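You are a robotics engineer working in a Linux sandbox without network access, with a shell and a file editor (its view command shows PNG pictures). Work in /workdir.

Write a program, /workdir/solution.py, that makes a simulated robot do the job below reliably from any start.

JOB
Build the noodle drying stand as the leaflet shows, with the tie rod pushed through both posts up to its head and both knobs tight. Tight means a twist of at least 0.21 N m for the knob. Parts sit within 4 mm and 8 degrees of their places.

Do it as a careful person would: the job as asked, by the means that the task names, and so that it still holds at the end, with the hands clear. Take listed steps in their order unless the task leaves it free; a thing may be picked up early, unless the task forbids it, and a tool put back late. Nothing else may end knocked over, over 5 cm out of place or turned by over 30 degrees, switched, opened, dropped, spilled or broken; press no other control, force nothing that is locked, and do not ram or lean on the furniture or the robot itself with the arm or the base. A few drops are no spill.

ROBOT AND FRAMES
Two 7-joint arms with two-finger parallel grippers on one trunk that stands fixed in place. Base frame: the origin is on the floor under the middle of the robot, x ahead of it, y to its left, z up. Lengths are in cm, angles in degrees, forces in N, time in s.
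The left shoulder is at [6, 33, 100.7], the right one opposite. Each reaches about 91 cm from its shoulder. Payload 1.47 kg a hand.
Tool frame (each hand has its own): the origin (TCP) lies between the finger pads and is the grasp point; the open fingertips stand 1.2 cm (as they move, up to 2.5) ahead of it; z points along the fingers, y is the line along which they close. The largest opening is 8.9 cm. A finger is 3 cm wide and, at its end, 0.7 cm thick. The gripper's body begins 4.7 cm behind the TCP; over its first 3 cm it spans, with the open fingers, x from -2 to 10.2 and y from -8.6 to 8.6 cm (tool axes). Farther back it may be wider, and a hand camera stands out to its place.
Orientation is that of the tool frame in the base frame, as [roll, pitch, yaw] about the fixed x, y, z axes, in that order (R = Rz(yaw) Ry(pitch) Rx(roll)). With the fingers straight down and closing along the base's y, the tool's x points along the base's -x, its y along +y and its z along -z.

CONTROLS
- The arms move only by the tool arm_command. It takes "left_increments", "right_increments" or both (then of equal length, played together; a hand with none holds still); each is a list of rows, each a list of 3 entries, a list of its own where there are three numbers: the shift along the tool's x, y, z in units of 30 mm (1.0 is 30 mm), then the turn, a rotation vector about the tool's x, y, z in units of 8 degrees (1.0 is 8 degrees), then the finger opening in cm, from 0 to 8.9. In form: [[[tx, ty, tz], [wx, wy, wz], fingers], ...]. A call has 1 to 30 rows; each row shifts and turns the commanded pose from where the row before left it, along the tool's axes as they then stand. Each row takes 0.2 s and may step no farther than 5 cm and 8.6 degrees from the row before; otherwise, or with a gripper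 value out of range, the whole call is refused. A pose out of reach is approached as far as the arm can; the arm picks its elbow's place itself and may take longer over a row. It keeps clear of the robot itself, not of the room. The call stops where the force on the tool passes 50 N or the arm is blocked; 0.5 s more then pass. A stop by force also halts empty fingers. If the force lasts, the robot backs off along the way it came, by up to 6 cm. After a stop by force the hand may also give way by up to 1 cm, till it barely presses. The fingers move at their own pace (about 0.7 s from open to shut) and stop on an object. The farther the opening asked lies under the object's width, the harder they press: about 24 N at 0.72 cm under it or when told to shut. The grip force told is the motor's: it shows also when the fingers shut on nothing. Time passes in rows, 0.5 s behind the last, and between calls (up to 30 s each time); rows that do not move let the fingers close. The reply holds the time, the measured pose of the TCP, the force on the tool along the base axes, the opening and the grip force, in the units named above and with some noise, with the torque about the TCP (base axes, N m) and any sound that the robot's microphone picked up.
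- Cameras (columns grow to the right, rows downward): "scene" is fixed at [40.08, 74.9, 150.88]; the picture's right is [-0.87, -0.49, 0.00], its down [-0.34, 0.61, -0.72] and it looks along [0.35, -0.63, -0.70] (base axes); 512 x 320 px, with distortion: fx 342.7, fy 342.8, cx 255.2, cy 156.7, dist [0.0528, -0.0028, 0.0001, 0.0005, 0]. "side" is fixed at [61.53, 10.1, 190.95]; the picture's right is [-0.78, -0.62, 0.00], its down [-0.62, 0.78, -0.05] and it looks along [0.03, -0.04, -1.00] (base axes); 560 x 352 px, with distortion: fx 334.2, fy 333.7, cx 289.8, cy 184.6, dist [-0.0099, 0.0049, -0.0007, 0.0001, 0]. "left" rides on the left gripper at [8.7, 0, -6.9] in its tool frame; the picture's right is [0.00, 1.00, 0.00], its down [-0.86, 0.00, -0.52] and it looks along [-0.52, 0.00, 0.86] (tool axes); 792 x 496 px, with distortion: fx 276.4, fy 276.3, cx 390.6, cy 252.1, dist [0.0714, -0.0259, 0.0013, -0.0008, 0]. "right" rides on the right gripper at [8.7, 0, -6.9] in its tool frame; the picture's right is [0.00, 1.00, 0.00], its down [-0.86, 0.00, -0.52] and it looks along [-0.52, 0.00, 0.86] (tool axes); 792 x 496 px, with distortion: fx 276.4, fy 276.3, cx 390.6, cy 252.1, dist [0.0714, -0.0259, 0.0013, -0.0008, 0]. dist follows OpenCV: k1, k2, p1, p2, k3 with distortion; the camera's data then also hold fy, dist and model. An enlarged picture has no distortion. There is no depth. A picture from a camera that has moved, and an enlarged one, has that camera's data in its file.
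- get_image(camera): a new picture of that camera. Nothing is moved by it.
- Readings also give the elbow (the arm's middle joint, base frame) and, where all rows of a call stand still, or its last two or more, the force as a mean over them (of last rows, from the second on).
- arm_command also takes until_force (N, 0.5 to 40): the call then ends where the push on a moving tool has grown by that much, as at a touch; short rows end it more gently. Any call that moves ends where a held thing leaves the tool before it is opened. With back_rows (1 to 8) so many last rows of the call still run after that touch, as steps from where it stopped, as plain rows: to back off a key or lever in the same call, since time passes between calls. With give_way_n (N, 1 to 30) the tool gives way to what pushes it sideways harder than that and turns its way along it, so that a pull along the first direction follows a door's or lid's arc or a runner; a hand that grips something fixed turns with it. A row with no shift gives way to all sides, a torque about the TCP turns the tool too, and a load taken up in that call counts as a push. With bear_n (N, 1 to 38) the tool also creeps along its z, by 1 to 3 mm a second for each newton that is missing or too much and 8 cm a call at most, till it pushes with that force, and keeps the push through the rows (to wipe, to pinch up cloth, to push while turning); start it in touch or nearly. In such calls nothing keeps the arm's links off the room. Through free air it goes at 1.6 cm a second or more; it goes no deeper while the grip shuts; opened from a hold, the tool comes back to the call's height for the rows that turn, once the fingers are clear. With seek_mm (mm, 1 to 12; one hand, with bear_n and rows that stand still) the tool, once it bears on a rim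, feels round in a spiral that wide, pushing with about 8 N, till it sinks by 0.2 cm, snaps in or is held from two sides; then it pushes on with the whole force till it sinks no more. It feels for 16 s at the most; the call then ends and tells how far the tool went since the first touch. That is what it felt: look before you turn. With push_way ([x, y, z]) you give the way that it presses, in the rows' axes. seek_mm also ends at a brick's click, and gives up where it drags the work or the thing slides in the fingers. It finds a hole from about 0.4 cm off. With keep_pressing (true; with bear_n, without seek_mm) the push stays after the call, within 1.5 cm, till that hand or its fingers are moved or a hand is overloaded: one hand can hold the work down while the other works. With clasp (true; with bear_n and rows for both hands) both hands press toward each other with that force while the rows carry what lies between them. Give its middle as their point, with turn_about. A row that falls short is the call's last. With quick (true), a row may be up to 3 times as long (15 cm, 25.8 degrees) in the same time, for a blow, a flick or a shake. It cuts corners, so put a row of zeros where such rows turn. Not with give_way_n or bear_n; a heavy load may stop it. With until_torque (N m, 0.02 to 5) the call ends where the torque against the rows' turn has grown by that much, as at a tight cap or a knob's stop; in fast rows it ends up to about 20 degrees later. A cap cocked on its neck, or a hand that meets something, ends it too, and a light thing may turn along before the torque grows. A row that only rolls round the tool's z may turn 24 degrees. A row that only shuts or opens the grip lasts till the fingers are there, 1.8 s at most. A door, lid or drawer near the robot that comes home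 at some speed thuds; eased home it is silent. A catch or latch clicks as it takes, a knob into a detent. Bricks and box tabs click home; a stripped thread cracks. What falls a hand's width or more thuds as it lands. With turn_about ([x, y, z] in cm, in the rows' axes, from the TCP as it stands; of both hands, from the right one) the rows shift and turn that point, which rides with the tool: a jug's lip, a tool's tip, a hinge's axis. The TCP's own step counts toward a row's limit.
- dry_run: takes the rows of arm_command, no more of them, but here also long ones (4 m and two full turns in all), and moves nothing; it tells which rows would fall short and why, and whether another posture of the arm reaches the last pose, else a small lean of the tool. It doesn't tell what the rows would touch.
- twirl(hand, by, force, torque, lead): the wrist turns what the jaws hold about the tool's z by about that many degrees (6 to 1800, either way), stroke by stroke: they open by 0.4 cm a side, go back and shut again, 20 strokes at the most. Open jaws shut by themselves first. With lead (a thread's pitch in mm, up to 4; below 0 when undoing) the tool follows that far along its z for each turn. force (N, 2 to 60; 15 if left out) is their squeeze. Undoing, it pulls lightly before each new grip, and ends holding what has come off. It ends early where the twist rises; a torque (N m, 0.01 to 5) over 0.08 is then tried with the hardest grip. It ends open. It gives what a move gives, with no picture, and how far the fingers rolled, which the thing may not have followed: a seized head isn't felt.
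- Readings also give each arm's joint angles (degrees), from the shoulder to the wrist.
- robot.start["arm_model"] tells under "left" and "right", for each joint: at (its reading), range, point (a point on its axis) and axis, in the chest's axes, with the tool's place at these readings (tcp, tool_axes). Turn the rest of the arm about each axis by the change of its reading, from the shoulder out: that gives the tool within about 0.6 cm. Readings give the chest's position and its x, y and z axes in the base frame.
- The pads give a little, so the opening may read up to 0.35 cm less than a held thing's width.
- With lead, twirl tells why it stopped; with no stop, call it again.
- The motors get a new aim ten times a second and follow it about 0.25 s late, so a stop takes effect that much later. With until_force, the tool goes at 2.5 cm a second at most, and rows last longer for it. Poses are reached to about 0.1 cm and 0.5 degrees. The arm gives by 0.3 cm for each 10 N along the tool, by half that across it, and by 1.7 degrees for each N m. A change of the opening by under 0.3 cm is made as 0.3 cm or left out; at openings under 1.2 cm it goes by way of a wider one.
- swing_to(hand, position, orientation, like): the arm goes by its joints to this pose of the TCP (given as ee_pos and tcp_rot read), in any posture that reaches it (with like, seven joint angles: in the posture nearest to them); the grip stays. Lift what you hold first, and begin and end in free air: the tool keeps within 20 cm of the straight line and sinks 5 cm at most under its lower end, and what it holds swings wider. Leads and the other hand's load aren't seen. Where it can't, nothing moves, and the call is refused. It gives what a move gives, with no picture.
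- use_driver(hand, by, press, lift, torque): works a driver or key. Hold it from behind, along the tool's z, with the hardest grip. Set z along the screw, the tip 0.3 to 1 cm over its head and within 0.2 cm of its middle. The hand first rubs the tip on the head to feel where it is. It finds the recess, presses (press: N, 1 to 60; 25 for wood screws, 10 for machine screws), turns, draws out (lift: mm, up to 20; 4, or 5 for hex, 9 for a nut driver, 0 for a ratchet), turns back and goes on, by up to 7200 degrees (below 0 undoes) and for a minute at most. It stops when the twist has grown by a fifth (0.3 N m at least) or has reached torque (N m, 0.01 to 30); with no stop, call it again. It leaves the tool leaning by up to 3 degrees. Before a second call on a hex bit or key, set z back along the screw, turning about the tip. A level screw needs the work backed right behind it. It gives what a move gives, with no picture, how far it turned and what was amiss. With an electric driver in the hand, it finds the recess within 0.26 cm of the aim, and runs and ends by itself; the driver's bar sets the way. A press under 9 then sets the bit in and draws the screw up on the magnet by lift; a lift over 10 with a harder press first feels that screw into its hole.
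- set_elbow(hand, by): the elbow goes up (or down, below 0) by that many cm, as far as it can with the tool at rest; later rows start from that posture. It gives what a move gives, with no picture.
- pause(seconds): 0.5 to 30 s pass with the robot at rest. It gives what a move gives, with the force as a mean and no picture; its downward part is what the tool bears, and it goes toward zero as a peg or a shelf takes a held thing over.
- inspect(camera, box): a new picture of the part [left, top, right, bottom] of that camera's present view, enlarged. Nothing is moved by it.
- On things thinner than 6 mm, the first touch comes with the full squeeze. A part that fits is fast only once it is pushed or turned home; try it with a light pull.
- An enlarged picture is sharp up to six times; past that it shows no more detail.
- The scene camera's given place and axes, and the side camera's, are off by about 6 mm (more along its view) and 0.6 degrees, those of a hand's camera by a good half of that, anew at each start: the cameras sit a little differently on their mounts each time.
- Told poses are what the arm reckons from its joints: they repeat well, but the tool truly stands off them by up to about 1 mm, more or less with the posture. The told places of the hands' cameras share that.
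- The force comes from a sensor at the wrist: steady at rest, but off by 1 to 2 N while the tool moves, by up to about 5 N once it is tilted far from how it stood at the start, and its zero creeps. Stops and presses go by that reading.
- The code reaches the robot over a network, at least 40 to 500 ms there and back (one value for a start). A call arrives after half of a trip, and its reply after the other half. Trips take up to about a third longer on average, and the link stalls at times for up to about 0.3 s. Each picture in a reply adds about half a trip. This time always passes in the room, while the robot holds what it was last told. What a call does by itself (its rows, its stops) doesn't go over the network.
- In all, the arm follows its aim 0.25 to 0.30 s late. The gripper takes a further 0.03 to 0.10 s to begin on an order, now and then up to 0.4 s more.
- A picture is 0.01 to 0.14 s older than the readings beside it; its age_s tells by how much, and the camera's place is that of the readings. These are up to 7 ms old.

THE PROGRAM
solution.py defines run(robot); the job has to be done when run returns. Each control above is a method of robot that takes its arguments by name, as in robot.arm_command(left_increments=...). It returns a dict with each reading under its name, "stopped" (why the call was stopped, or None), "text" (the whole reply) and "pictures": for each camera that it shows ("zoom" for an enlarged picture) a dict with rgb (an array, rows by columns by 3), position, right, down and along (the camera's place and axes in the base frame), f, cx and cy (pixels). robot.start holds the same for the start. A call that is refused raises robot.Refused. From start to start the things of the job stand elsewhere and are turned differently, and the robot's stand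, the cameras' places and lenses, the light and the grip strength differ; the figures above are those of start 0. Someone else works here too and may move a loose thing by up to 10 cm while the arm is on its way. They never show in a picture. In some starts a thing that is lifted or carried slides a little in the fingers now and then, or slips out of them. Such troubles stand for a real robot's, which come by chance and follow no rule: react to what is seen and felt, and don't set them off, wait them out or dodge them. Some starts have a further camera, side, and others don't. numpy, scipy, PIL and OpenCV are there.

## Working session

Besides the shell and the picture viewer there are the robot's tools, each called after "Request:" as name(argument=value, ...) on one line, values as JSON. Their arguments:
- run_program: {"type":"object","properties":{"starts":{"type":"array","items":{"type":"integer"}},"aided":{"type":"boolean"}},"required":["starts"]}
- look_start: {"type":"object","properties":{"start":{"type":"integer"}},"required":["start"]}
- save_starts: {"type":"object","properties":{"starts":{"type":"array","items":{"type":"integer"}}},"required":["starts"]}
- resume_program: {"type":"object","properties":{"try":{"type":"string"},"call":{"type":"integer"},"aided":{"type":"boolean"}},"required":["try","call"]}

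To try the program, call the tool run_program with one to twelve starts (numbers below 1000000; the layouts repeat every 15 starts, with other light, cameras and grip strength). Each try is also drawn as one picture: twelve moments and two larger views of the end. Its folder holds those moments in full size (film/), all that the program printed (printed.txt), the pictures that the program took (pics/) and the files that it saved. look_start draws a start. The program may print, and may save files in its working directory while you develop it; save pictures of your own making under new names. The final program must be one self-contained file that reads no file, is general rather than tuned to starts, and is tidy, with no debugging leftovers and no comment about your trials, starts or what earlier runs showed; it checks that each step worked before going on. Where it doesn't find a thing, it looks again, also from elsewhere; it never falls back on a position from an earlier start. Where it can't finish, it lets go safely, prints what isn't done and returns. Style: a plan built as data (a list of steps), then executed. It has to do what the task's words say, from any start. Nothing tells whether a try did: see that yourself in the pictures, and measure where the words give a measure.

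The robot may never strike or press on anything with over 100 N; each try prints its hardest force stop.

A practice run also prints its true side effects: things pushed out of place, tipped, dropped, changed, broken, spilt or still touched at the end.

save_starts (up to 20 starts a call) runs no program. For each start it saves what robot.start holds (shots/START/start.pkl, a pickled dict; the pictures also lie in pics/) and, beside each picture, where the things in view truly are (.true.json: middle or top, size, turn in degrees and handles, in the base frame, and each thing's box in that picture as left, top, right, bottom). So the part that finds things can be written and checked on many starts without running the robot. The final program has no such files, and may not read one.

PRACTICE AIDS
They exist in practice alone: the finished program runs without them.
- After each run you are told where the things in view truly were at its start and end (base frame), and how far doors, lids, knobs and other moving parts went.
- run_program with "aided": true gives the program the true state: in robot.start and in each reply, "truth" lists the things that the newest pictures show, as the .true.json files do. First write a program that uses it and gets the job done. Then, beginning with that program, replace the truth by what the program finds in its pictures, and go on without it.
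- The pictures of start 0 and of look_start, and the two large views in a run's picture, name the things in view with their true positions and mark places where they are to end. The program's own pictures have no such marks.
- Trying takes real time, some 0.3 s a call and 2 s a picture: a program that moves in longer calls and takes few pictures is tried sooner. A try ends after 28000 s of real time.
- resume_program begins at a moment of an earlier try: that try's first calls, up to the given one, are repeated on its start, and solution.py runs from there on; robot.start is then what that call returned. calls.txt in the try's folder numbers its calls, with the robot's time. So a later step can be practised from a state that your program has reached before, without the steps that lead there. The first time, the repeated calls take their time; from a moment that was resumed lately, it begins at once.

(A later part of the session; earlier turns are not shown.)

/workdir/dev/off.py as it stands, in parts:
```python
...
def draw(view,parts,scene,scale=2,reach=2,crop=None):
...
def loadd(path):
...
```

```bash
cd /workdir && sed -n 768,832p runs/038_start125/log.txt | cut -c1-230; sed -n 694,736p runs/038_start125/log.txt | cut -c1-230
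```

```text
===== drying rod at +3.6 cm from call 616 t 1189
  #617 1192s arm_c l [ 60.96   2.95 108.03] f [ 0.1 -0.2  0.3] tq [ 0.05  0.02 -0.03] gap 1.89 q [-35  27  62  94  27  54 -80] 2  
  #618 1194s swing l [ 68.31  53.4  108.09] f [-0.4  0.5  0.3] tq [-0.07 -0.1  -0.14] gap 1.89 q [-21   6   3 115   7   9  -9]   
  #619 1196s arm_c l [68.33 53.12 85.7 ] f [0.1 0.6 0.4] tq [-0.09 -0.06 -0.15] gap 1.89 q [-32  32  18 122  14 -24 -21] 6  
* measure rod 1.00 152 [-0.   -0.45  0.12  0.15  0.01  0.  ] | est-true [ 0.1  -0.08 -0.11] drying rod yaw -74.0 tilt 90
  #621 1199s arm_c l [70.67 45.2  81.8 ] f [-0.2  0.2  0. ] tq [-0.03 -0.13 -0.12] gap 1.89 q [-15  39  12 118  26 -29 -23] 3  
* measure rod 1.00 328 [-0.13  0.05 -0.19 -0.05 -0.14 -0.  ] | est-true [-0.1  -0.08  0.02] drying rod yaw -74.0 tilt 90
  #623 1202s arm_c l [70.49 45.08 80.36] f [-0.3  0.2  0.3] tq [-0.04 -0.1  -0.12] gap 1.89 q [-16  41  13 118  25 -31 -22] 1  
  #624 1203s arm_c l [70.49 45.13 77.77] f [-0.4  0.4  0.3] tq [-0.06 -0.12 -0.15] gap 1.89 q [-16  45  13 117  23 -34 -21] 6 {'until_force': 5} 
  #625 1204s arm_c l [70.51 45.13 77.94] f [0.3 0.6 1.9] tq [-0.04 -0.14 -0.13] gap 1.16 q [-16  45  13 117  22 -34 -21] 1  
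  #626 1206s arm_c l [70.47 45.1  81.87] f [-0.1  0.4  0. ] tq [-0.06 -0.09 -0.14] gap 1.16 q [-15  38  12 119  25 -30 -22] 3  
* board 0.92 163 [-0.03 -0.04 -0.03 -0.   -0.    0.02]
* measure bar 0.70 312 [-0.   -0.01  0.01 -0.02  0.41  0.43] | est-true [-0.04 -0.05 -0.12] notched bar yaw -88.0 tilt 0
* bar on board [ 0.12 13.05 16.9   0.43  0.72  0.43]
* measure bar 0.79 265 [-0.02  0.05  0.01 -0.36  0.58  0.06] | est-true [-0.08 -0.09 -0.08] notched bar yaw -88.0 tilt 0
* bar on board [  0.08 -12.94  16.94  -0.9    0.76  -0.34]
  #629 1214s arm_c l [ 73.71   3.51 101.49] f [0.2 0.2 0.1] tq [ 0.02  0.01 -0.04] gap 1.16 q [-28  60  72  75 -15  44 -75] 25  
  #630 1214s arm_c l [73.59  3.4  99.29] f [ 0.1 -0.2  0.4] tq [ 0.09  0.01 -0.05] gap 1.16 q [-28  62  71  77 -16  41 -76] 1  
* board 0.91 198 [ 0.09  0.04 -0.07 -0.   -0.   -0.02]
* measure bar 0.71 502 [-0.05 -0.05  0.05  0.26 -0.15 -0.27] | est-true [-0.05 -0.11 -0.09] notched bar yaw -88.0 tilt 0
* bar on board [  0.03 -12.99  17.    -0.64   0.61  -0.61]
* measure rod 0.97 223 [ 0.01 -0.06  0.04 -0.08  0.1  -0.06] | est-true [-0.07  0.04  0.12] drying rod yaw -177.0 tilt 90
* aim error [-0.16 -0.12  0.07 -0.26  0.26  0.06]
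  #633 1217s arm_c l [73.72  3.49 99.25] f [ 0.2 -0.2  0.2] tq [ 0.06  0.01 -0.04] gap 1.16 q [-28  62  71  77 -16  42 -77] 1  
  #634 1220s arm_c l [73.76  3.52 97.56] f [ 0.2 -0.1  0.9] tq [ 0.04  0.02 -0.04] gap 1.16 q [-28  63  70  78 -16  40 -78] 10 {'until_force': 2} ["stopped in row 10 (left hand): the force on the tool changed by as much as was ask
* lowered to 0.20 [-0.18  0.08 -0.03  0.11 -0.32  0.19]
  #635 1221s arm_c l [73.73  3.51 97.52] f [ 0.1 -0.1  0.2] tq [ 0.02  0.   -0.05] gap 1.89 q [-28  63  70  78 -16  40 -77] 1  
  #636 1222s arm_c l [ 72.18   3.55 102.29] f [-0.1 -0.3 -0.1] tq [ 0.01 -0.01 -0.02] gap 1.89 q [-31  58  73  80 -14  42 -75] 3  
* board 0.95 252 [-0.01  0.   -0.03 -0.   -0.   -0.11]
* measure rod 0.95 319 [-0.04 -0.11  0.16 -0.19  0.8  -0.  ] | est-true [-0.13 -0.13 -0.02] drying rod yaw -178.0 tilt 90
* rod lies [ 0.01 -0.13  0.06  0.21 -0.19 -0.01]
===== last look, hands clear from call 638 t 1222
  #639 1224s arm_c r [ 54.3   -6.66 108.04] f [ 0.1 -0.4  0.5] tq [0.03 0.08 0.07] gap 0.0 q [ 19 -12  14 129 -61  28  81] 1  
  #640 1227s swing r [ 41.96 -37.98 110.06] f [ 0.  -0.4  0.8] tq [0.06 0.06 0.03] gap 0.0 q [ -5 -38  -4 135   1  64  -8]   
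  #641 1228s arm_c l [ 72.17   3.42 107.98] f [0.4 0.2 0. ] tq [-0.01  0.02 -0.09] gap 1.89 q [-29  55  74  74 -12  48 -72] 2  
  #642 1231s swing l [ 41.94  38.04 110.04] f [0.  0.4 0.3] tq [-0.07 -0.05 -0.05] gap 1.89 q [ -5 -38  -4 135   1  64  -9]   
  #643 1232s swing l [ 63.05  33.   108.01] f [-0.2  0.1 -0.2] tq [-0.06 -0.13 -0.05] gap 1.89 q [ -2  -3   2 112   0  43   0]   
  #645 1235s swing l [ 63.04   7.93 108.01] f [-0.1  0.3  0.3] tq [-0.07 -0.05 -0.08] gap 1.89 q [ 27  10   0  96 -16  50  35]   
  #647 1238s swing l [ 42.09  37.96 109.95] f [-0.3  0.3  0. ] tq [-0.06 -0.1  -0.05] gap 1.89 q [ -5 -38  -4 135   1  64  -8]   
  #648 1240s swing r [ 63.05 -32.95 108.04] f [-0.2 -0.4  0.7] tq [0.05 0.03 0.06] gap 0.0 q [ -2  -3   2 112   0  43   0]   
  #650 1242s swing r [ 62.97  -7.92 108.01] f [ 0.4 -0.4  0.7] tq [0.05 0.11 0.05] gap 0.0 q [ 26   9   1  97 -17  50  36]   
  #652 1245s swing r [ 41.97 -37.98 109.98] f [ 0.3 -0.2  0.5] tq [0.04 0.08 0.03] gap 0.0 q [ -5 -39  -4 135   0  63  -8]   
* board 0.99 338 [ 0.02  0.03  0.04 -0.    0.    0.1 ]
* measure rod 0.89 632 [-0.6   0.03  0.   -0.03  0.15  0.  ] | est-true [-0.02 -0.11  0.59] drying rod yaw -177.0 tilt 90
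* rod lies [-0.    0.06  0.64  0.04  0.02  0.01]
* measure rod 0.96 633 [-0.16 -0.02 -0.01 -0.08  0.02 -0.  ] | est-true [-0.11 -0.13  0.01] drying rod yaw -178.0 tilt 90
* rod lies [-0.08 -0.12  0.06  0.14  0.16  0.16]
* measure rod 0.91 620 [-0.6   0.11  0.   -0.02  0.21  0.  ] | est-true [0.02 0.04 0.68] drying rod yaw -178.0 tilt 90
* rod lies [ 0.14  0.12  0.73  0.25  0.16 -0.19]
* measure rod 0.87 579 [-0.06  0.    0.15 -0.03  0.79 -0.  ] | est-true [-0.13 -0.12  0.08] drying rod yaw -178.0 tilt 90
* rod lies [-0.1   0.12  0.13  0.5  -0.3   0.27]
* measure rod 0.96 574 [-1.04  0.23  0.    0.03  0.36  0.  ] | est-true [ 0.15 -0.06  0.81] drying rod yaw -178.0 tilt 90
* rod lies [ 0.35 -0.16  0.86  0.1  -0.12 -0.01]
* measure rod 0.89 586 [-0.14 -0.03 -0.   -0.05 -0.91 -0.  ] | est-true [-0.18 -0.09  0.14] drying rod yaw -178.0 tilt 90
* rod lies [-0.06 -0.13  0.19 -0.69 -0.19 -0.2 ]
* views board | est-true [-0.02 -0.11  0.02] base board yaw -87.0 tilt 0
* stock rod 0.89 635 | est-true [-0.02 -0.11  0.63] drying rod yaw -177.0 tilt 90
* stock rod 0.91 618 | est-true [ 0.03 -0.    0.75] drying rod yaw -178.0 tilt 90
* stock rod 0.95 569 | est-true [ 0.17 -0.09  0.9 ] drying rod yaw -178.0 tilt 90
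* loose [('rod', [67.0, 2.3, 96.1]), ('rod', [64.1, 2.2, 96.2]), ('rod', [61.4, 1.8, 96.4])]
* measure bar 0.63 773 [-0.17 -0.09  0.12 -0.43 -0.45 -0.62] | est-true [-0.1  -0.06 -0.06] notched bar yaw -88.0 tilt 0
* bar on board [-0.05 12.96 17.02 -0.    0.27 -0.19]
* measure bar 0.64 726 [-0.03 -0.02  0.01  0.59 -0.29  0.17] | est-true [-0.08 -0.1  -0.07] notched bar yaw -88.0 tilt 0
* bar on board [ -0.01 -13.    17.01  -0.04   0.32  -0.44]
!!!!! trouble at call 652 something has moved since it was placed | inspect_stand:1887 < carry_out:1932
===== drying rod at +6.6 cm from call 566 t 1116
  #567 1118s arm_c l [ 63.82   3.18 107.98] f [ 0.6 -0.2  0.1] tq [ 0.02  0.05 -0.09] gap 1.89 q [-40  59  89  86 -21  56 -53] 2  
  #568 1122s swing l [ 70.51  45.29 108.01] f [-0.3  0.3 -0.1] tq [-0.05 -0.14 -0.12] gap 1.89 q [ -8   7  -4 114 -15  10  18]   
  #569 1124s arm_c l [70.54 45.28 85.73] f [0.  0.3 0.5] tq [-0.07 -0.05 -0.11] gap 1.89 q [ 14  35 -31 121 -22 -24  35] 6  
* measure rod 1.00 153 [-0.02 -0.34  0.09 -0.04 -0.   -0.  ] | est-true [ 0.12 -0.09 -0.08] drying rod yaw -74.0 tilt 90
  #571 1127s arm_c l [72.82 37.38 81.75] f [-0.3  0.5  0.1] tq [-0.07 -0.13 -0.15] gap 1.89 q [ 28  44 -35 117  -8 -23  36] 3  
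* measure rod 1.00 327 [-0.09  0.04 -0.1   0.02 -0.01  0.  ] | est-true [ 0.01 -0.08  0.01] drying rod yaw -74.0 tilt 90
  #573 1130s arm_c l [72.76 37.27 80.4 ] f [-0.1  0.3  0.3] tq [-0.06 -0.09 -0.12] gap 1.89 q [ 28  46 -35 116  -7 -24  36] 1  
  #574 1131s arm_c l [72.77 37.25 77.82] f [-0.2  0.2  0.1] tq [-0.04 -0.1  -0.12] gap 1.89 q [ 27  51 -34 115  -6 -26  37] 6 {'until_force': 5} 
  #575 1133s arm_c l [72.77 37.25 77.82] f [-0.1  0.4  0.2] tq [-0.06 -0.06 -0.13] gap 1.19 q [ 27  51 -34 115  -6 -26  37] 1  
  #576 1134s arm_c l [72.72 37.23 81.8 ] f [-0.2  0.4 -0.3] tq [-0.07 -0.12 -0.13] gap 1.19 q [ 28  44 -35 117  -7 -23  35] 2  
* board 0.88 211 [-0.08  0.    0.03  0.   -0.   -0.08]
* measure bar 0.74 392 [ 0.01  0.02 -0.08 -0.07  0.06  0.15] | est-true [-0.06 -0.05 -0.11] notched bar yaw -88.0 tilt 0
* bar on board [ 0.09 13.02 16.93  0.38  0.48  0.22]
* measure bar 0.79 317 [ 0.    0.03 -0.03 -0.47  0.55  0.03] | est-true [-0.1  -0.09 -0.07] notched bar yaw -88.0 tilt 0
* bar on board [  0.08 -12.97  16.97  -1.06   0.62  -0.19]
  #579 1141s arm_c l [ 76.27   3.54 101.19] f [ 0.2 -0.2 -0.1] tq [ 0.03 -0.01 -0.07] gap 1.19 q [-29  77  89  73 -50  44 -66] 26  
  #580 1142s arm_c l [76.26  3.58 99.02] f [0.4 0.2 0.2] tq [ 0.03  0.02 -0.11] gap 1.19 q [-30  79  88  74 -50  42 -67] 1  
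* board 0.94 338 [ 0.1   0.05 -0.03 -0.   -0.    0.04]
* measure bar 0.75 565 [-0.05 -0.02  0.03 -0.   -0.12 -0.19] | est-true [-0.05 -0.06 -0.07] notched bar yaw -88.0 tilt 0
* bar on board [  0.03 -12.99  17.    -1.06   0.5   -0.38]
* measure rod 0.90 188 [-0.62 -0.05  0.04 -0.03  2.45 -0.02] | est-true [-0.35 -0.12  0.54] drying rod yaw -177.0 tilt 90
* aim error [-0.73 -0.11  0.09 -0.2   2.51  0.09]
  #583 1145s arm_c l [76.65  3.74 98.44] f [ 0.2 -0.2  0.3] tq [ 0.07  0.02 -0.06] gap 1.19 q [-29  81  89  73 -49  43 -70] 1  
* board 0.94 333 [ 0.02  0.02  0.01 -0.   -0.    0.02]
* measure bar 0.73 545 [-0.01 -0.01  0.01  0.03 -0.2  -0.11] | est-true [-0.03 -0.05 -0.05] notched bar yaw -88.0 tilt 0
* bar on board [  0.02 -13.    17.01  -1.03   0.3   -0.48]
* measure rod 0.89 203 [ 0.81  0.01  0.21  0.06 -0.81  0.  ] | est-true [-0.03 -0.23 -0.13] drying rod yaw -177.0 tilt 92
* aim error [ 0.74 -0.02  0.24 -0.14 -0.87 -0.05]
  #586 1148s arm_c l [76.33  3.96 99.13] f [ 0.3 -0.2 -0.1] tq [ 0.04  0.01 -0.08] gap 1.19 q [-30  80  89  74 -49  43 -70] 1  
* board 0.95 276 [-0.01 -0.03 -0.02 -0.   -0.    0.04]
* measure bar 0.73 569 [ 0.03 -0.01 -0.02  0.26 -0.02 -0.06] | est-true [-0.1  -0.09 -0.09] notched bar yaw -88.0 tilt 0
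* bar on board [  0.05 -13.    16.99  -0.77   0.28  -0.54]
* measure rod 0.82 190 [ 0.22  0.02  0.03 -0.07 -1.31  0.02] | est-true [ 0.17 -0.31 -0.34] drying rod yaw -177.0 tilt 91
* aim error [ 0.19  0.02 -0.02  0.23 -1.58  0.22]
  #589 1150s arm_c l [76.24  3.92 99.31] f [ 0.4  0.2 -0.1] tq [ 0.    0.01 -0.09] gap 1.19 q [-30  79  88  74 -50  43 -68] 1  
  #590 1153s arm_c l [76.28  3.91 97.29] f [0.5 0.1 0.9] tq [-0.02 -0.03 -0.04] gap 1.19 q [-30  80  87  76 -50  41 -69] 10 {'until_force': 2} ["stopped in row 10 (left hand): the force on the tool changed by as much as was asked;
* lowered to -0.23 [ 0.24 -0.03 -0.03  0.11 -0.2   0.3 ]
  #591 1154s arm_c l [76.23  3.91 97.32] f [0.1 0.  0.4] tq [ 0.04 -0.01 -0.05] gap 1.89 q [-30  80  87  75 -50  41 -68] 1  
  #592 1155s arm_c l [ 73.9    3.97 101.73] f [ 0.3  0.3 -0.1] tq [-0.04 -0.03 -0.09] gap 1.89 q [-34  75  89  81 -49  42 -64] 3  
* board 0.93 238 [-0.01  0.   -0.02 -0.   -0.   -0.06]
* measure rod 0.96 296 [-0.5  -0.02 -0.24 -0.12  0.18 -0.  ] | est-true [-0.11  0.03  0.01] drying rod yaw -177.0 tilt 90
* rod lies [-0.08  0.27  0.07 -0.2  -0.3  -0.1 ]
```

```bash
cd /workdir && cat src/30_vision.py; cat dev/show.py dev/showb.py; sed -n 1,200p dev/off.py | grep -n "def " 
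```

```text
# ---------------------------------------------------------------- pictures

WOOD_WARMTH, TABLE_WARMTH = 0.65, -0.4      # log(red / blue); metal has none


class Mount:
    """How a hand camera truly sits, relative to its told pose, and its colour cast."""

    def __init__(self):
        self.T, self.margin, self.cast = np.eye(4), 0.6, 0.0


class View:
    """One picture with its camera, and where both grippers were when it was taken."""

    def __init__(self, picture, mount, tools, gaps):
        self.rgb = np.asarray(picture["rgb"], np.float32)
        axes = Rotation.from_matrix(np.c_[picture["right"], picture["down"], picture["along"]])
        self.told, self.mount = pose(picture["position"], axes.as_matrix()), mount
        self.T = np.eye(4)
        self.focal = np.array([picture["f"], picture.get("fy", picture["f"])])
        self.centre = np.array([picture["cx"], picture["cy"]])
        self.dist = list(picture.get("dist", [0] * 5))
        self.tools, self.grippers = tools, {side: gripper(round(gap, 1)) for side, gap in gaps.items()}
        self.size = np.array(self.rgb.shape[1::-1])
        grey = self.rgb.mean(2, keepdims=True)
        self.contrast = {shiny: cv2.GaussianBlur(light * grey + hue * (self.rgb - grey), (0, 0), 0.6)
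                         for shiny, light, hue in ((False, 1.0, 1.5), (True, 0.3, 2.5))}
        smooth = cv2.GaussianBlur(self.rgb, (0, 0), 0.8) + 4
        self.warmth, self.brightness = np.log(smooth[..., 0] / smooth[..., 2]), np.log(smooth.mean(2))

    @property
    def camera(self):
        return self.told @ self.mount.T @ self.T

    def pixels(self, C):
        """Pixels of points given in the camera's frame; far outside the picture if not in view."""
        depth = np.maximum(C[..., 2], 1e-3)
        x, y = (C[..., 0] / depth).clip(-9, 9), (C[..., 1] / depth).clip(-9, 9)
        k1, k2, p1, p2, k3 = self.dist
        r2 = x * x + y * y
        gain = 1 + r2 * (k1 + r2 * (k2 + r2 * k3))
        uv = np.stack([x * gain + 2 * p1 * x * y + p2 * (r2 + 2 * x * x),
                       y * gain + 2 * p2 * x * y + p1 * (r2 + 2 * y * y)], -1) * self.focal + self.centre
        return np.where((r2 < 2.4)[..., None], uv, -1e3)

    def project(self, P):
        return self.pixels(apply(inv(self.camera), P))

    def grain(self, P):
        """The least offset in pixels that means something at these points: one pixel, or more from close up."""
        return np.maximum(0.06 * self.focal[0] / np.maximum(apply(inv(self.camera), P)[..., 2], 2), 1)

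    def shows(self, P, others=(), margin=-0.03):
        """Which points lie in the picture, hidden neither by a gripper nor by one of the other parts."""
        uv, eye = self.project(P), self.camera[:3, 3]
        seen = ((uv > 4) & (uv < self.size - 5)).all(1)
        solids = [(self.tools[side], shape, self.mount.margin) for side, shape in self.grippers.items()]
        solids += [(part.pose_in(self), part.shape, margin) for part in others]
        for T, shape, grow in solids:
            if seen.any():
                seen[seen] = ~shape.hides(apply(inv(T), eye), apply(inv(T), P[seen]), grow)
        return seen

    def sample(self, image, uv):
        uv = uv.astype(np.float32)
        return cv2.remap(image, uv[..., 0], uv[..., 1], cv2.INTER_CUBIC, borderMode=cv2.BORDER_REPLICATE)


class Edges:
    """The visible edge points of a part in a view, each matched to a colour step in the picture."""

    def __init__(self, view, part, scene, reach):
        self.view, self.part = view, part
        T = part.pose_in(view)
        P, tangent, outward = part.shape.outline(apply(inv(T), view.camera[:3, 3]))
        others, world = [other for other in scene if other is not part], apply(T, P)
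        sight = view.camera[:3, 3] - world
        seen = view.shows(world, others + [part])
        # An edge right beside the outline of something in front could be mistaken for that outline.
        seen[seen] = view.shows((world + 2 * sight / np.linalg.norm(sight, axis=1)[:, None])[seen], others, 0.25)
        P, tangent, outward = P[seen], tangent[seen], outward[seen]
        uv = view.project(apply(T, P))
        along = (view.project(apply(T, P + 0.01 * tangent)) - uv) / 0.01
        length = np.linalg.norm(along, axis=1)
        long_enough = length * part.shape.spacing > 0.6
        self.P, uv, outward = P[long_enough], uv[long_enough], outward[long_enough]
        grain = view.grain(apply(T, self.P))[:, None]
        along = along[long_enough] / length[long_enough, None] * grain
        across = along[:, ::-1] * [1, -1]
        self.normal = across / grain ** 2
        self.weight = np.minimum(length[long_enough] * part.shape.spacing / 3, 1)
        self.target, self.found = uv, np.zeros(len(uv), bool)
        if len(uv):
            side = np.sign(((view.project(apply(T, self.P + 0.01 * outward)) - uv) * self.normal).sum(1).round(6))
            self._match(uv, along, across, side, reach)

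    def _match(self, uv, along, across, side, reach):
        steps = np.arange(-reach - 1.5, reach + 1.6, 0.5)
        line = uv[:, None] + steps[:, None] * across[:, None]
        image = self.view.contrast[self.part.shape.shiny]
        profile = sum(self.view.sample(image, line + k * along[:, None]) for k in (-1, 0, 1)) / 3
        slope = np.linalg.norm(profile[:, 2:] - profile[:, :-2], axis=2)
        before, here, after = slope[:, :-2], slope[:, 1:-1], slope[:, 2:]
        offsets = steps[2:-2]
        merit = np.where((here >= before) & (here > after), here, 0) * np.exp(-(offsets / reach) ** 2)
        inside = self.view.sample(self.view.warmth, line[:, 2:-2] - 2 * (side[:, None] * across)[:, None])
        inside -= self.view.mount.cast
        merit *= (side[:, None] == 0) | ((inside > TABLE_WARMTH / 2)
                                         & ((inside < WOOD_WARMTH / 2) | (not self.part.shape.shiny)))
        rows, best = np.arange(len(uv)), merit.argmax(1)
        a, b, c = before[rows, best], here[rows, best], after[rows, best]
        offset = offsets[best] + 0.25 * (a - c) / np.minimum(a - 2 * b + c, -1e-6)
        self.found = (merit[rows, best] > 0) & (b > 4)
        self.target = uv + np.where(self.found, offset, 0)[:, None] * across
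        self.weight = self.weight * self.found * np.minimum(b / 15, 1)

    def linearise(self):
        """Each point's distance from its match in grains, and how that changes with the part's
        and with the camera's twist."""
        T = inv(self.view.camera) @ self.part.pose_in(self.view)
        C = apply(T, self.P)
        uv = self.view.pixels(C)
        g = np.stack([((self.view.pixels(C + 1e-4 * e) - uv) * self.normal).sum(1) / 1e-4 for e in (X, Y, Z)], 1)
        g, per_degree = g.clip(-1e3, 1e3), np.pi / 180
        by_part = np.c_[g @ T[:3, :3], np.cross(self.P, g @ T[:3, :3]) * per_degree]
        by_part[:, 5] *= len(self.part.shape.low) > 0       # a round part shows no roll
        return ((uv - self.target) * self.normal).sum(1), by_part, -np.c_[g, np.cross(C, g) * per_degree]

    def hits(self):
        return self.found & (np.abs(self.linearise()[0]) < 1.0)


def doubt(shift, turn, frame=np.eye(4)):
    """The weight matrix for a pose that is uncertain by so much along and about the axes of that frame."""
    R, p = inv(frame)[:3, :3], inv(frame)[:3, 3]
    to_frame = np.block([[R, np.radians(np.cross(p, R.T).T)], [np.zeros((3, 3)), R]])
    spreads = np.maximum(np.r_[shift * np.ones(3), turn * np.ones(3)], 1e-3)
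    return to_frame.T @ np.diag(spreads ** -2.0) @ to_frame


def fit(pairs, unknowns, scene, reaches=(6, 4, 2.5, 2)):
    """Adjusts the unknowns until the parts' edges lie on those in the pictures.

    pairs are (view, part). unknowns maps a part, mount or view to the doubt about its pose.
    Returns the share of edge points that match, and their number.
    """
    slot = {thing: slice(6 * i, 6 * i + 6) for i, thing in enumerate(unknowns)}
    first = {thing: thing.T.copy() for thing in unknowns}
    prior = block_diag(*unknowns.values())
    for reach in reaches:
        matched = [Edges(view, part, scene, reach) for view, part in pairs]
        for cutoff in (1.5 * reach, reach, 0.7 * reach, 0.7 * reach):
            H, b = prior.copy(), -prior @ np.concatenate([untwist(inv(first[thing]) @ thing.T) for thing in unknowns])
            for edges in matched:
                r, by_part, by_camera = edges.linearise()
                J = np.zeros((len(r), len(b)))
                for thing, block in ((edges.part, by_part), (edges.view, by_camera), (edges.view.mount, by_camera)):
                    if thing in slot:
                        J[:, slot[thing]] = block
                w = edges.weight * np.maximum(1 - (r / cutoff) ** 2, 0) ** 2
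                H += J.T @ (J * w[:, None])
                b -= J.T @ (r * w)
            step = np.linalg.solve(H, b)
            for thing in unknowns:
                thing.T = thing.T @ twist(step[slot[thing]])
    hits = np.concatenate([edges.hits() for edges in matched])
    return hits.sum() / max(len(hits), 1), int(hits.sum())


def end_shift(rod, views, scene, reach):
    """How far along its axis a rod lies off its pose. Its ends are where the shaft's even shading first breaks."""
    radius, *ends = rod.shape.cylinders[0]
    step, others = 0.04, [part for part in scene if part is not rod]
    shifts = np.arange(-reach - 1, reach + 1, step)
    evidence = -0.24 * np.abs(shifts) / max(reach, 2) - 99.0 * (np.abs(shifts) > reach)
    for view, (end, outward) in itertools.product(views, zip(ends, (-1, 1))):
        T = rod.pose_in(view)
        eye = apply(inv(T), view.camera[:3, 3])
        if rod.shape.contains(np.array([[radius + 0.1, 0, end + outward]]))[0] and (eye[2] - end) * outward > 0:
            continue        # a head hides this end
        t = np.arctan2(eye[1], eye[0]) + np.radians([-50, -25, 0, 25, 50])
        P = apply(T, radius * np.c_[np.cos(t), np.sin(t), 0 * t] + (end + shifts)[:, None, None] * Z)
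        seen = view.shows(P.reshape(-1, 3), others, 0.3).reshape(P.shape[:2]).sum(1) > 3
        if seen.sum() < 20:
            continue
        uv = view.project(P)
        density = np.median(np.linalg.norm(np.diff(uv, axis=0), axis=2)[seen[1:]] / view.grain(P)[1:][seen[1:]])
        grain = int(np.clip(round(1 / density), 1, 10))
        colour = view.sample(view.contrast[False], uv)
        jump = np.median(np.linalg.norm(np.roll(colour, grain, 0) - np.roll(colour, -grain, 0), axis=2), axis=1)
        jump = np.log((jump + 15) / (2 * np.median(jump[seen]) + 15)).clip(0) * binary_erosion(seen, None, 2 * grain)
        inner = np.maximum.accumulate(np.r_[np.zeros(3 * grain), jump[::outward]])[:len(jump)][::outward]
        evidence += (jump - inner) * min(1, 4 / grain)
    return shifts[evidence.argmax()] if evidence.max() > 0.12 else 0.0


def spots_seen(part, views, scene):
    """Whether the pictures show the part's dark spots where its pose has them: from -1 for no to 1 for yes."""
    votes, weights = 0.0, 0.5
    for view in views if part.shape.spots else ():
        T, others = part.pose_in(view), [other for other in scene if other is not part]
        dark, normal, light, contrast = part.shape.spots
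        sight = apply(inv(T), view.camera[:3, 3]) - dark
        facing = (sight * normal).sum(1) / np.linalg.norm(sight, axis=1)
        dark, light = apply(T, dark), apply(T, light)
        weight = (facing - 0.3).clip(0) * view.shows(dark, others) * view.shows(light, others)
        here, beside = view.sample(view.brightness, view.project(np.array([dark, light])))
        votes += weight @ ((beside - here) / contrast - 1).clip(-1, 1)
        weights += weight.sum()
    return votes / weights


def likeliest(part, motions, views, scene, most=4):
    """Of the poses to which the motions take a part, those in which its outline best divides its colour from others."""
    guesses = np.array(list(motions)) @ part.T
    scores = np.zeros(len(guesses))
    for view in views:
        T, warmth = part.pose_in(view), view.warmth - view.mount.cast
        likeness = (2 - np.abs(warmth) / 0.14 if part.shape.shiny else warmth / 0.2 - 1).clip(0, 1).astype(np.float32)
        P, _, outward = part.shape.outline(apply(inv(T), view.camera[:3, 3]))
        rim = outward.any(1) & view.shows(apply(T, P), [other for other in scene if other is not part])
        frames = T @ inv(part.T) @ guesses
        for side in (-1, 1) if rim.any() else ():
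            points = (P + 0.3 * side * outward)[rim][::2] @ frames[:, :3, :3].swapaxes(1, 2) + frames[:, None, :3, 3]
            scores -= side * view.sample(likeness, view.project(points)).sum(1)
    return list(guesses[np.argsort(-scores)[:most]])
import sys; sys.path.insert(0,'/workdir/dev')
from off import *
# show.py out.png pkl... : every view of each pickle, with the part drawn
out=sys.argv[1]; rows=[]
for f in sys.argv[2:]:
    V,S,p,tr=loadd(f)
    ims=[draw(v,[p],S,scale=2) for v in V[-2:]]
    while len(ims)<2: ims.append(0*ims[0])
    rows.append(np.hstack(ims))
im=np.vstack(rows); s=min(1,2000/im.shape[1])
Image.fromarray(cv2.resize(im,None,fx=s,fy=s,interpolation=cv2.INTER_AREA)).save(out)
import sys; sys.path.insert(0,'/workdir/dev')
from off import *
out=sys.argv[1]; rows=[]
for f in sys.argv[2:]:
    V,S,p,tr=loadd(f)
    ims=[draw(v,[p,S[0]],S,scale=2) for v in V[-2:]]
    while len(ims)<2: ims.append(0*ims[0])
    rows.append(np.hstack(ims))
im=np.vstack(rows); s=min(1,2000/im.shape[1])
Image.fromarray(cv2.resize(im,None,fx=s,fy=s,interpolation=cv2.INTER_AREA)).save(out)
6:def loadv(path,side,mount,gap=8.9):
10:def draw(view,parts,scene,scale=2,reach=2,crop=None):
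20:def lying(c,yaw,back):
22:def from_truth(t):
31:def truth_scene(s):
36:def flat_spread(p,s=1,a=3):
44:    def __init__(s,side): s.side=side
45:def note(*a): pass
46:def loadd(path):
```

```bash
cd /workdir && sed -n 44,70p dev/off.py; ls runs/038_start125/dbg_65* runs/038_start125/dbg_58*; python3 - <<'EOF'
import sys; sys.path.insert(0,'/workdir/dev')
from off import *
V,S,p,tr=loadd('runs/038_start125/dbg_652_rod.pkl')
rods=[q for q in S if q.name=='rod']
ims=[draw(v,rods,S,scale=3)[0:1100,500:2000] for v in (V[1],V[3])]
Image.fromarray(cv2.resize(np.hstack(ims),None,fx=.66,fy=.66,interpolation=cv2.INTER_AREA)).save('/tmp/a.png')
EOF
```

```text
    def __init__(s,side): s.side=side
def note(*a): pass
def loadd(path):
    d=pickle.load(open(path,'rb')); V=[]
    for v in d['views']:
        m=Mount(); vars(m).update(v['mount']); w=View(v['pic'],m,v['tools'],v['gaps']); w.T=v['T']; w.pic=v['pic']; w.side=v['side']; V.append(w)
    S=[]
    for n,T,h in d['scene']:
        p=Part(n,KINDS[n].shape if n in KINDS else HEAD,T); p.hand=_H(h) if h else None; S.append(p)
    return V,S,(S[d['part']] if d['part'] is not None else None),d['truth']
runs/038_start125/dbg_582_bar.pkl
runs/038_start125/dbg_582_rod.pkl
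runs/038_start125/dbg_585_bar.pkl
runs/038_start125/dbg_585_rod.pkl
runs/038_start125/dbg_588_bar.pkl
runs/038_start125/dbg_588_rod.pkl
runs/038_start125/dbg_652_bar.pkl
runs/038_start125/dbg_652_board.pkl
runs/038_start125/dbg_652_rod.pkl
```

View /tmp/a.png

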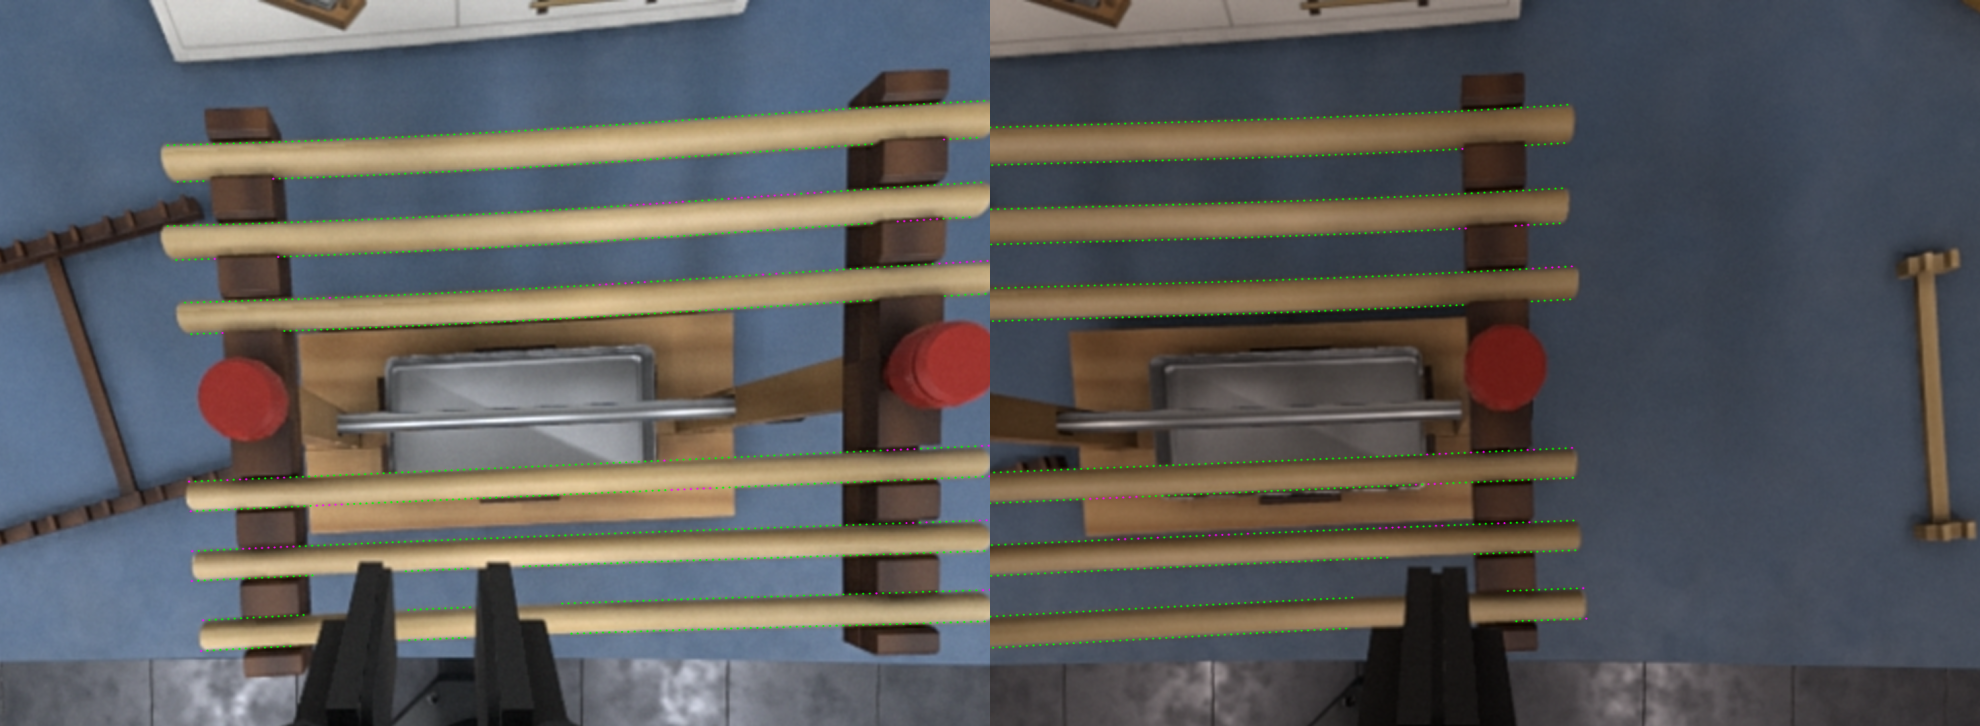

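```bash
cd /workdir && sed -n '800,831p;856,857p;884,956p' runs/038_start126/log.txt | cut -c1-200
```

```text
===== drying rod at +3.6 cm from call 640 t 1323
  #641 1326s arm_c l [ 61.6    3.51 108.06] f [-0.4 -1.3  0. ] tq [ 0.12 -0.01  0.07] gap 1.89 q [-18  25  40  85  35  66 -89] 2  
  #642 1328s swing l [ 75.86  54.36 108.06] f [-1.2 -0.2 -1.1] tq [ 0.01 -0.24  0.06] gap 1.89 q [-28  22  12  92  28  21 -41]   
  #643 1330s arm_c l [75.89 54.27 86.08] f [-1.2  0.   0. ] tq [-0.02 -0.12  0.03] gap 1.89 q [-44  46  36  99  38  -8 -66] 6  
* measure rod 1.00 140 [-0.   -0.06 -0.08  0.14  0.01  0.  ] | est-true [-0.09  0.04  0.05] drying rod yaw -89.0 tilt 90
  #645 1333s arm_c l [75.77 46.25 81.72] f [-1.1 -0.2 -0.7] tq [ 0.01 -0.15  0.06] gap 1.89 q [-39  51  40 104  36 -20 -64] 3  
* measure rod 1.00 308 [ 0.07 -0.04  0.08 -0.07  0.   -0.  ] | est-true [-0.01  0.01 -0.02] drying rod yaw -89.0 tilt 90
  #647 1335s arm_c l [75.9  46.29 80.23] f [-1.6 -0.1 -0.5] tq [ 0.01 -0.2   0.07] gap 1.89 q [-40  54  41 103  34 -22 -64] 1  
  #648 1337s arm_c l [75.9  46.19 77.71] f [-1.4 -0.5 -0.4] tq [ 0.03 -0.16  0.09] gap 1.89 q [-41  58  42 102  31 -24 -64] 5 {'until_force': 5} 
  #649 1338s arm_c l [75.88 46.18 77.68] f [-1.4 -0.5 -0.4] tq [ 0.03 -0.16  0.09] gap 1.21 q [-40  58  42 102  32 -24 -64] 1  
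  #650 1339s arm_c l [75.82 46.15 81.53] f [-1.6 -0.7 -1.5] tq [ 0.07 -0.26  0.12] gap 1.21 q [-38  51  39 104  36 -20 -63] 2  
* board 0.88 154 [-0.07  0.02  0.    0.   -0.    0.12]
* measure bar 0.72 328 [ 0.04  0.01  0.06  0.03  0.05 -0.01] | est-true [-0.02  0.07 -0.1 ] notched bar yaw -94.0 tilt 0
* bar on board [ 0.08 13.04 17.01  0.63  0.5   0.32]
* measure bar 0.81 258 [-0.03 -0.02  0.13 -0.19  0.84 -0.07] | est-true [-0.05 -0.01 -0.09] notched bar yaw -94.0 tilt 0
* bar on board [  0.02 -13.04  17.02  -0.5    0.73   0.01]
  #653 1347s arm_c l [ 73.9    2.67 101.29] f [-0.2 -1.2  0.3] tq [0.16 0.   0.09] gap 1.21 q [-10  53  44  58  15  60 -90] 24  
  #654 1348s arm_c l [73.79  2.72 99.11] f [-0.5 -1.5  0.4] tq [ 0.19 -0.03  0.09] gap 1.21 q [-11  54  45  61  16  58 -92] 1  
* board 0.95 261 [ 0.03  0.   -0.   -0.   -0.   -0.06]
* measure bar 0.68 487 [-0.09 -0.   -0.02  0.08 -0.53 -0.19] | est-true [-0.13 -0.01 -0.12] notched bar yaw -94.0 tilt 0
* bar on board [ -0.07 -13.05  17.    -0.42   0.21  -0.18]
* measure rod 0.96 214 [-0.04 -0.05 -0.16  0.01 -0.11 -0.04] | est-true [-0.1   0.23  0.08] drying rod yaw 176.0 tilt 90
* aim error [-0.16 -0.15 -0.21 -0.4  -0.28  0.02]
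  #657 1352s arm_c l [73.89  2.45 98.98] f [-0.3 -1.2 -0.2] tq [0.12 0.   0.08] gap 1.21 q [-10  55  44  59  15  59 -92] 1  
  #658 1354s arm_c l [73.9   2.45 97.3 ] f [-0.3 -1.2  0.7] tq [ 0.17 -0.02  0.12] gap 1.21 q [-11  56  44  61  15  57 -93] 10 {'until_force': 2} ["stopped in row 10 (left hand): the force on the tool
* lowered to 0.12 [-0.13 -0.02  0.05  0.11 -0.25 -0.03]
  #659 1356s arm_c l [73.9   2.44 97.3 ] f [-0.4 -1.1 -0.1] tq [ 0.09 -0.01  0.1 ] gap 1.89 q [-11  56  44  61  15  57 -93] 1  
  #660 1357s arm_c l [ 73.5    2.41 102.24] f [-0.4 -1.1  0. ] tq [ 0.11 -0.02  0.1 ] gap 1.89 q [-10  53  45  58  15  61 -90] 3  
* board 0.89 197 [ 0.02 -0.02 -0.01 -0.   -0.    0.01]
* measure rod 0.90 329 [ 0.05  0.07  0.2  -0.06  0.15  0.  ] | est-true [-0.02  0.04 -0.08] drying rod yaw 175.0 tilt 90
* rod lies [ 0.05 -0.25  0.03 -0.11  0.03 -0.41]
===== last look, hands clear from call 662 t 1357
* rod lies [ 0.01 -0.33 -0.01  0.18  0.03 -0.01]
* views board | est-true [0.02 0.07 0.04] base board yaw -94.0 tilt 0
* views board | est-true [0.04 0.12 0.07] base board yaw -94.0 tilt 0
* stock rod 0.73 845 | est-true [ 0.   -0.01 -0.03] drying rod yaw 175.0 tilt 90
* loose [('rod', [74.2, 1.3, 95.5])]
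===== drying rod at +3.6 cm from call 694 t 1425
  #695 1429s swing r [ 53.21  -7.02 108.01] f [ 0.5  1.4 -0.3] tq [-0.14  0.02 -0.13] gap 0.0 q [ 18 -14  15 131 -60  27  80]   
  #696 1430s arm_c r [ 53.24  -7.02 106.52] f [ 0.5  1.  -0.3] tq [-0.11 -0.01 -0.1 ] gap 0.0 q [ 17 -13  16 132 -64  26  84] 1  
  #697 1434s swing l [ 66.02   2.89 108.02] f [-0.9 -1.2  0.2] tq [ 0.13 -0.04  0.17] gap 1.89 q [  -2   22   21   88   49   54 -112]   
  #698 1435s arm_c l [ 65.93   2.89 103.  ] f [-0.7 -1.2  0.3] tq [ 0.13 -0.03  0.15] gap 1.89 q [  -2   24   22   93   52   50 -118] 2  
* measure rod 1.00 85 [ 0.73  0.27 -0.   -0.69  1.58  0.  ] | est-true [ 0.4  -0.03 -0.71] drying rod yaw 175.0 tilt 90
  #700 1437s arm_c l [ 72.49   2.35 100.8 ] f [-0.5 -1.5  1. ] tq [ 0.21 -0.01  0.14] gap 1.89 q [   1   38   19   75   44   51 -112] 2  
* measure rod 0.98 249 [-0.61 -0.28 -0.03  1.03 -1.95 -0.03] | est-true [ 0.01  0.   -0.15] drying rod yaw 175.0 tilt 90
  #702 1440s arm_c l [72.58  2.32 99.83] f [-0.6 -1.3  0.4] tq [ 0.15 -0.02  0.14] gap 1.89 q [   0   39   20   75   46   51 -115] 1  
  #703 1442s arm_c l [73.46  2.23 97.57] f [-0.5 -1.3  0.3] tq [ 0.15 -0.01  0.14] gap 1.89 q [   1   42   20   73   45   50 -116] 5 {'until_force': 5} 
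  #704 1443s arm_c l [73.45  2.24 97.53] f [-0.5 -1.2  0.4] tq [ 0.14 -0.02  0.13] gap 1.15 q [   1   42   20   73   45   50 -116] 1  
  #705 1444s arm_c l [ 73.43   2.25 101.57] f [-0.5 -1.5 -0.2] tq [ 0.14 -0.03  0.14] gap 1.15 q [   1   40   20   70   44   54 -112] 2  
* board 0.91 196 [-0.12 -0.07 -0.06 -0.   -0.    0.05]
* measure bar 0.67 187 [ 0.07  0.12 -0.13  0.09  0.77  0.92] | est-true [-0.    0.14 -0.18] notched bar yaw -94.0 tilt 0
* bar on board [ 0.07 13.12 16.91  0.46  0.91  0.75]
* measure bar 0.67 464 [ 0.02 -0.02 -0.05 -0.36  0.1  -0.17] | est-true [-0.12 -0.   -0.12] notched bar yaw -94.0 tilt 0
* bar on board [ -0.06 -13.02  16.97  -0.6    0.32  -0.28]
  #708 1448s arm_c l [ 73.64   2.49 101.58] f [-0.3 -1.2  0.4] tq [0.17 0.   0.1 ] gap 1.15 q [   2   44   19   64   41   60 -106] 1  
  #709 1449s arm_c l [73.61  2.53 99.43] f [-0.3 -1.3  0.3] tq [0.16 0.01 0.1 ] gap 1.15 q [   1   44   19   66   42   57 -108] 1  
* board 0.92 195 [ 0.05  0.02 -0.04 -0.   -0.   -0.05]
* measure bar 0.68 496 [-0.    0.01  0.05 -0.01 -0.15  0.11] | est-true [-0.09  0.02 -0.11] notched bar yaw -94.0 tilt 0
* bar on board [ -0.06 -13.01  17.02  -0.61   0.16  -0.16]
* measure rod 0.97 211 [-0.16 -0.11 -0.28  0.05  0.16 -0.09] | est-true [-0.04  0.3   0.13] drying rod yaw 176.0 tilt 90
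* aim error [-0.26 -0.14 -0.27 -0.1   0.18  0.13]
  #712 1452s arm_c l [73.79  2.24 99.14] f [-0.5 -1.2  0.3] tq [ 0.16 -0.02  0.13] gap 1.15 q [   2   45   19   65   42   58 -108] 1  
* board 0.91 208 [-0.02  0.   -0.01 -0.   -0.   -0.02]
* measure bar 0.68 505 [ 0.   -0.    0.01 -0.08  0.05 -0.04] | est-true [-0.11  0.02 -0.1 ] notched bar yaw -94.0 tilt 0
* bar on board [ -0.06 -13.01  17.03  -0.69   0.22  -0.2 ]
* measure rod 0.98 210 [-0.11 -0.02  0.04  0.02  0.13 -0.  ] | est-true [-0.12  0.16  0.14] drying rod yaw 176.0 tilt 90
* aim error [-0.06  0.02  0.04 -0.17  0.07 -0.37]
  #715 1455s arm_c l [73.78  2.26 99.04] f [-0.5 -1.2  0. ] tq [ 0.13 -0.02  0.11] gap 1.15 q [   1   45   19   65   42   58 -108] 1  
  #716 1458s arm_c l [73.79  2.24 97.58] f [-0.6 -1.3  1.1] tq [ 0.16 -0.01  0.11] gap 1.15 q [   1   46   20   67   42   56 -109] 10 {'until_force': 2} ["stopped in row 9 (left hand): the force on th
* lowered to 0.30 [-0.3   0.06  0.03 -0.04  0.09 -0.15]
  #717 1459s arm_c l [73.8   2.29 99.38] f [-0.6 -1.1 -0.2] tq [ 0.09 -0.04  0.13] gap 1.15 q [   1   45   19   65   42   58 -108] 1  
  #718 1460s arm_c l [73.8   2.26 99.06] f [-0.5 -1.3  0.2] tq [ 0.16 -0.01  0.12] gap 1.15 q [   1   45   20   65   42   57 -108] 1  
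* board 0.91 210 [ 0.02 -0.02 -0.   -0.   -0.    0.  ]
* measure bar 0.70 519 [ 0.   -0.   -0.01  0.15 -0.04  0.03] | est-true [-0.09 -0.01 -0.11] notched bar yaw -94.0 tilt 0
* bar on board [ -0.06 -13.02  17.03  -0.54   0.18  -0.17]
* measure rod 0.99 213 [-0.05  0.05 -0.04 -0.14  0.32  0.05] | est-true [-0.05  0.22  0.11] drying rod yaw 176.0 tilt 90
* aim error [-0.03  0.05 -0.04 -0.23  0.4  -0.1 ]
  #721 1463s arm_c l [73.78  2.23 99.01] f [-0.5 -1.3  0.1] tq [ 0.15 -0.01  0.13] gap 1.15 q [   1   46   20   65   42   58 -109] 1  
  #722 1466s arm_c l [73.81  2.22 97.56] f [-0.5 -1.5  1.3] tq [ 0.2  -0.02  0.14] gap 1.15 q [   1   46   20   66   42   56 -110] 10 {'until_force': 2} ["stopped in row 9 (left hand): the force on th
* lowered to 0.34 [-0.33  0.11  0.01  0.24 -0.05  0.19]
  #723 1467s arm_c l [73.75  2.23 99.28] f [-0.6 -1.5  0.2] tq [ 0.18 -0.02  0.13] gap 1.15 q [   1   45   20   65   42   58 -108] 1  
  #724 1468s arm_c l [73.87  2.27 99.01] f [-0.4 -1.4  0.1] tq [ 0.16 -0.01  0.1 ] gap 1.15 q [   1   46   20   65   42   58 -108] 1  
* board 0.92 211 [-0.01  0.02 -0.01 -0.   -0.    0.  ]
* measure bar 0.68 509 [ 0.    0.   -0.   -0.07  0.   -0.01] | est-true [-0.09  0.01 -0.12] notched bar yaw -94.0 tilt 0
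* bar on board [ -0.06 -13.02  17.02  -0.61   0.18  -0.18]
* measure rod 0.97 207 [-0.03 -0.06 -0.09 -0.07  0.45 -0.05] | est-true [-0.13  0.41  0.19] drying rod yaw 175.0 tilt 90
* aim error [-0.03 -0.05 -0.1   0.12  0.4   0.14]
  #727 1471s arm_c l [73.91  2.16 98.99] f [-0.6 -1.3  0.2] tq [ 0.16 -0.03  0.13] gap 1.15 q [   1   46   20   64   42   58 -108] 1  
  #728 1474s arm_c l [73.94  2.18 97.55] f [-0.8 -1.5  1.1] tq [ 0.18 -0.04  0.14] gap 1.15 q [   0   46   21   66   43   56 -110] 10 {'until_force': 2} ["stopped in row 9 (left hand): the force on th
* lowered to 0.37 [-0.36  0.19 -0.02 -0.28 -0.23 -0.07]
  #729 1475s arm_c l [73.91  2.16 99.24] f [-0.5 -1.4  0. ] tq [ 0.15 -0.03  0.13] gap 1.15 q [   0   46   21   65   42   57 -108] 1  
  #730 1476s arm_c l [73.65  2.15 98.97] f [-0.5 -1.4  0. ] tq [ 0.14 -0.02  0.13] gap 1.15 q [   0   45   21   66   42   57 -109] 1  
* board 0.93 212 [-0.02  0.01  0.01 -0.   -0.    0.03]
* measure bar 0.69 508 [-0.01 -0.01  0.   -0.    0.01  0.01] | est-true [-0.11  0.01 -0.11] notched bar yaw -94.0 tilt 0
* bar on board [ -0.07 -13.02  17.02  -0.62   0.19  -0.17]
* measure rod 0.86 185 [ 0.09  0.05 -0.04  0.12  0.35  0.03] | est-true [-0.09  0.41  0.06] drying rod yaw 176.0 tilt 90
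* aim error [ 0.12  0.05  0.   -0.32  0.03 -0.07]
  #733 1479s arm_c l [73.61  2.14 99.1 ] f [-0.8 -1.6  0.2] tq [ 0.18 -0.04  0.17] gap 1.15 q [   0   45   21   66   42   57 -109] 1  
  #734 1482s arm_c l [73.67  2.16 97.56] f [-0.4 -1.5  1.1] tq [ 0.13 -0.03  0.15] gap 1.15 q [   0   46   21   67   43   56 -110] 10 {'until_force': 2} ["stopped in row 9 (left hand): the force on th
* lowered to 0.28 [-0.28 -0.   -0.    0.16 -0.03 -0.02]
  #735 1483s arm_c l [73.64  2.16 97.55] f [-0.4 -1.6  0.3] tq [ 0.18 -0.01  0.13] gap 1.89 q [   0   46   21   68   43   55 -110] 1  
  #736 1484s arm_c l [ 72.78   2.17 102.39] f [-0.5 -1.4  0.1] tq [ 0.14 -0.02  0.13] gap 1.89 q [   0   42   21   67   42   58 -106] 3  
* board 0.88 184 [-0.02 -0.05  0.   -0.   -0.    0.01]
* measure rod 0.90 301 [ 0.16  0.01  0.44 -0.02  0.34  0.  ] | est-true [-0.   -0.08 -0.1 ] drying rod yaw 175.0 tilt 90
* rod lies [ 0.01 -0.44  0.   -0.03  0.01 -0.46]
!!!!! trouble at call 738 the rod is off its place by [ 0.01 -0.44  0.  ] cm | confirm:1400 < lay_rod:1876 < carry_out:1932
  #739 1487s arm_c l [ 72.76   2.21 108.05] f [-0.4 -1.8 -0.1] tq [ 0.15 -0.02  0.13] gap 1.89 q [   0   41   21   60   39   64 -100] 2  
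```

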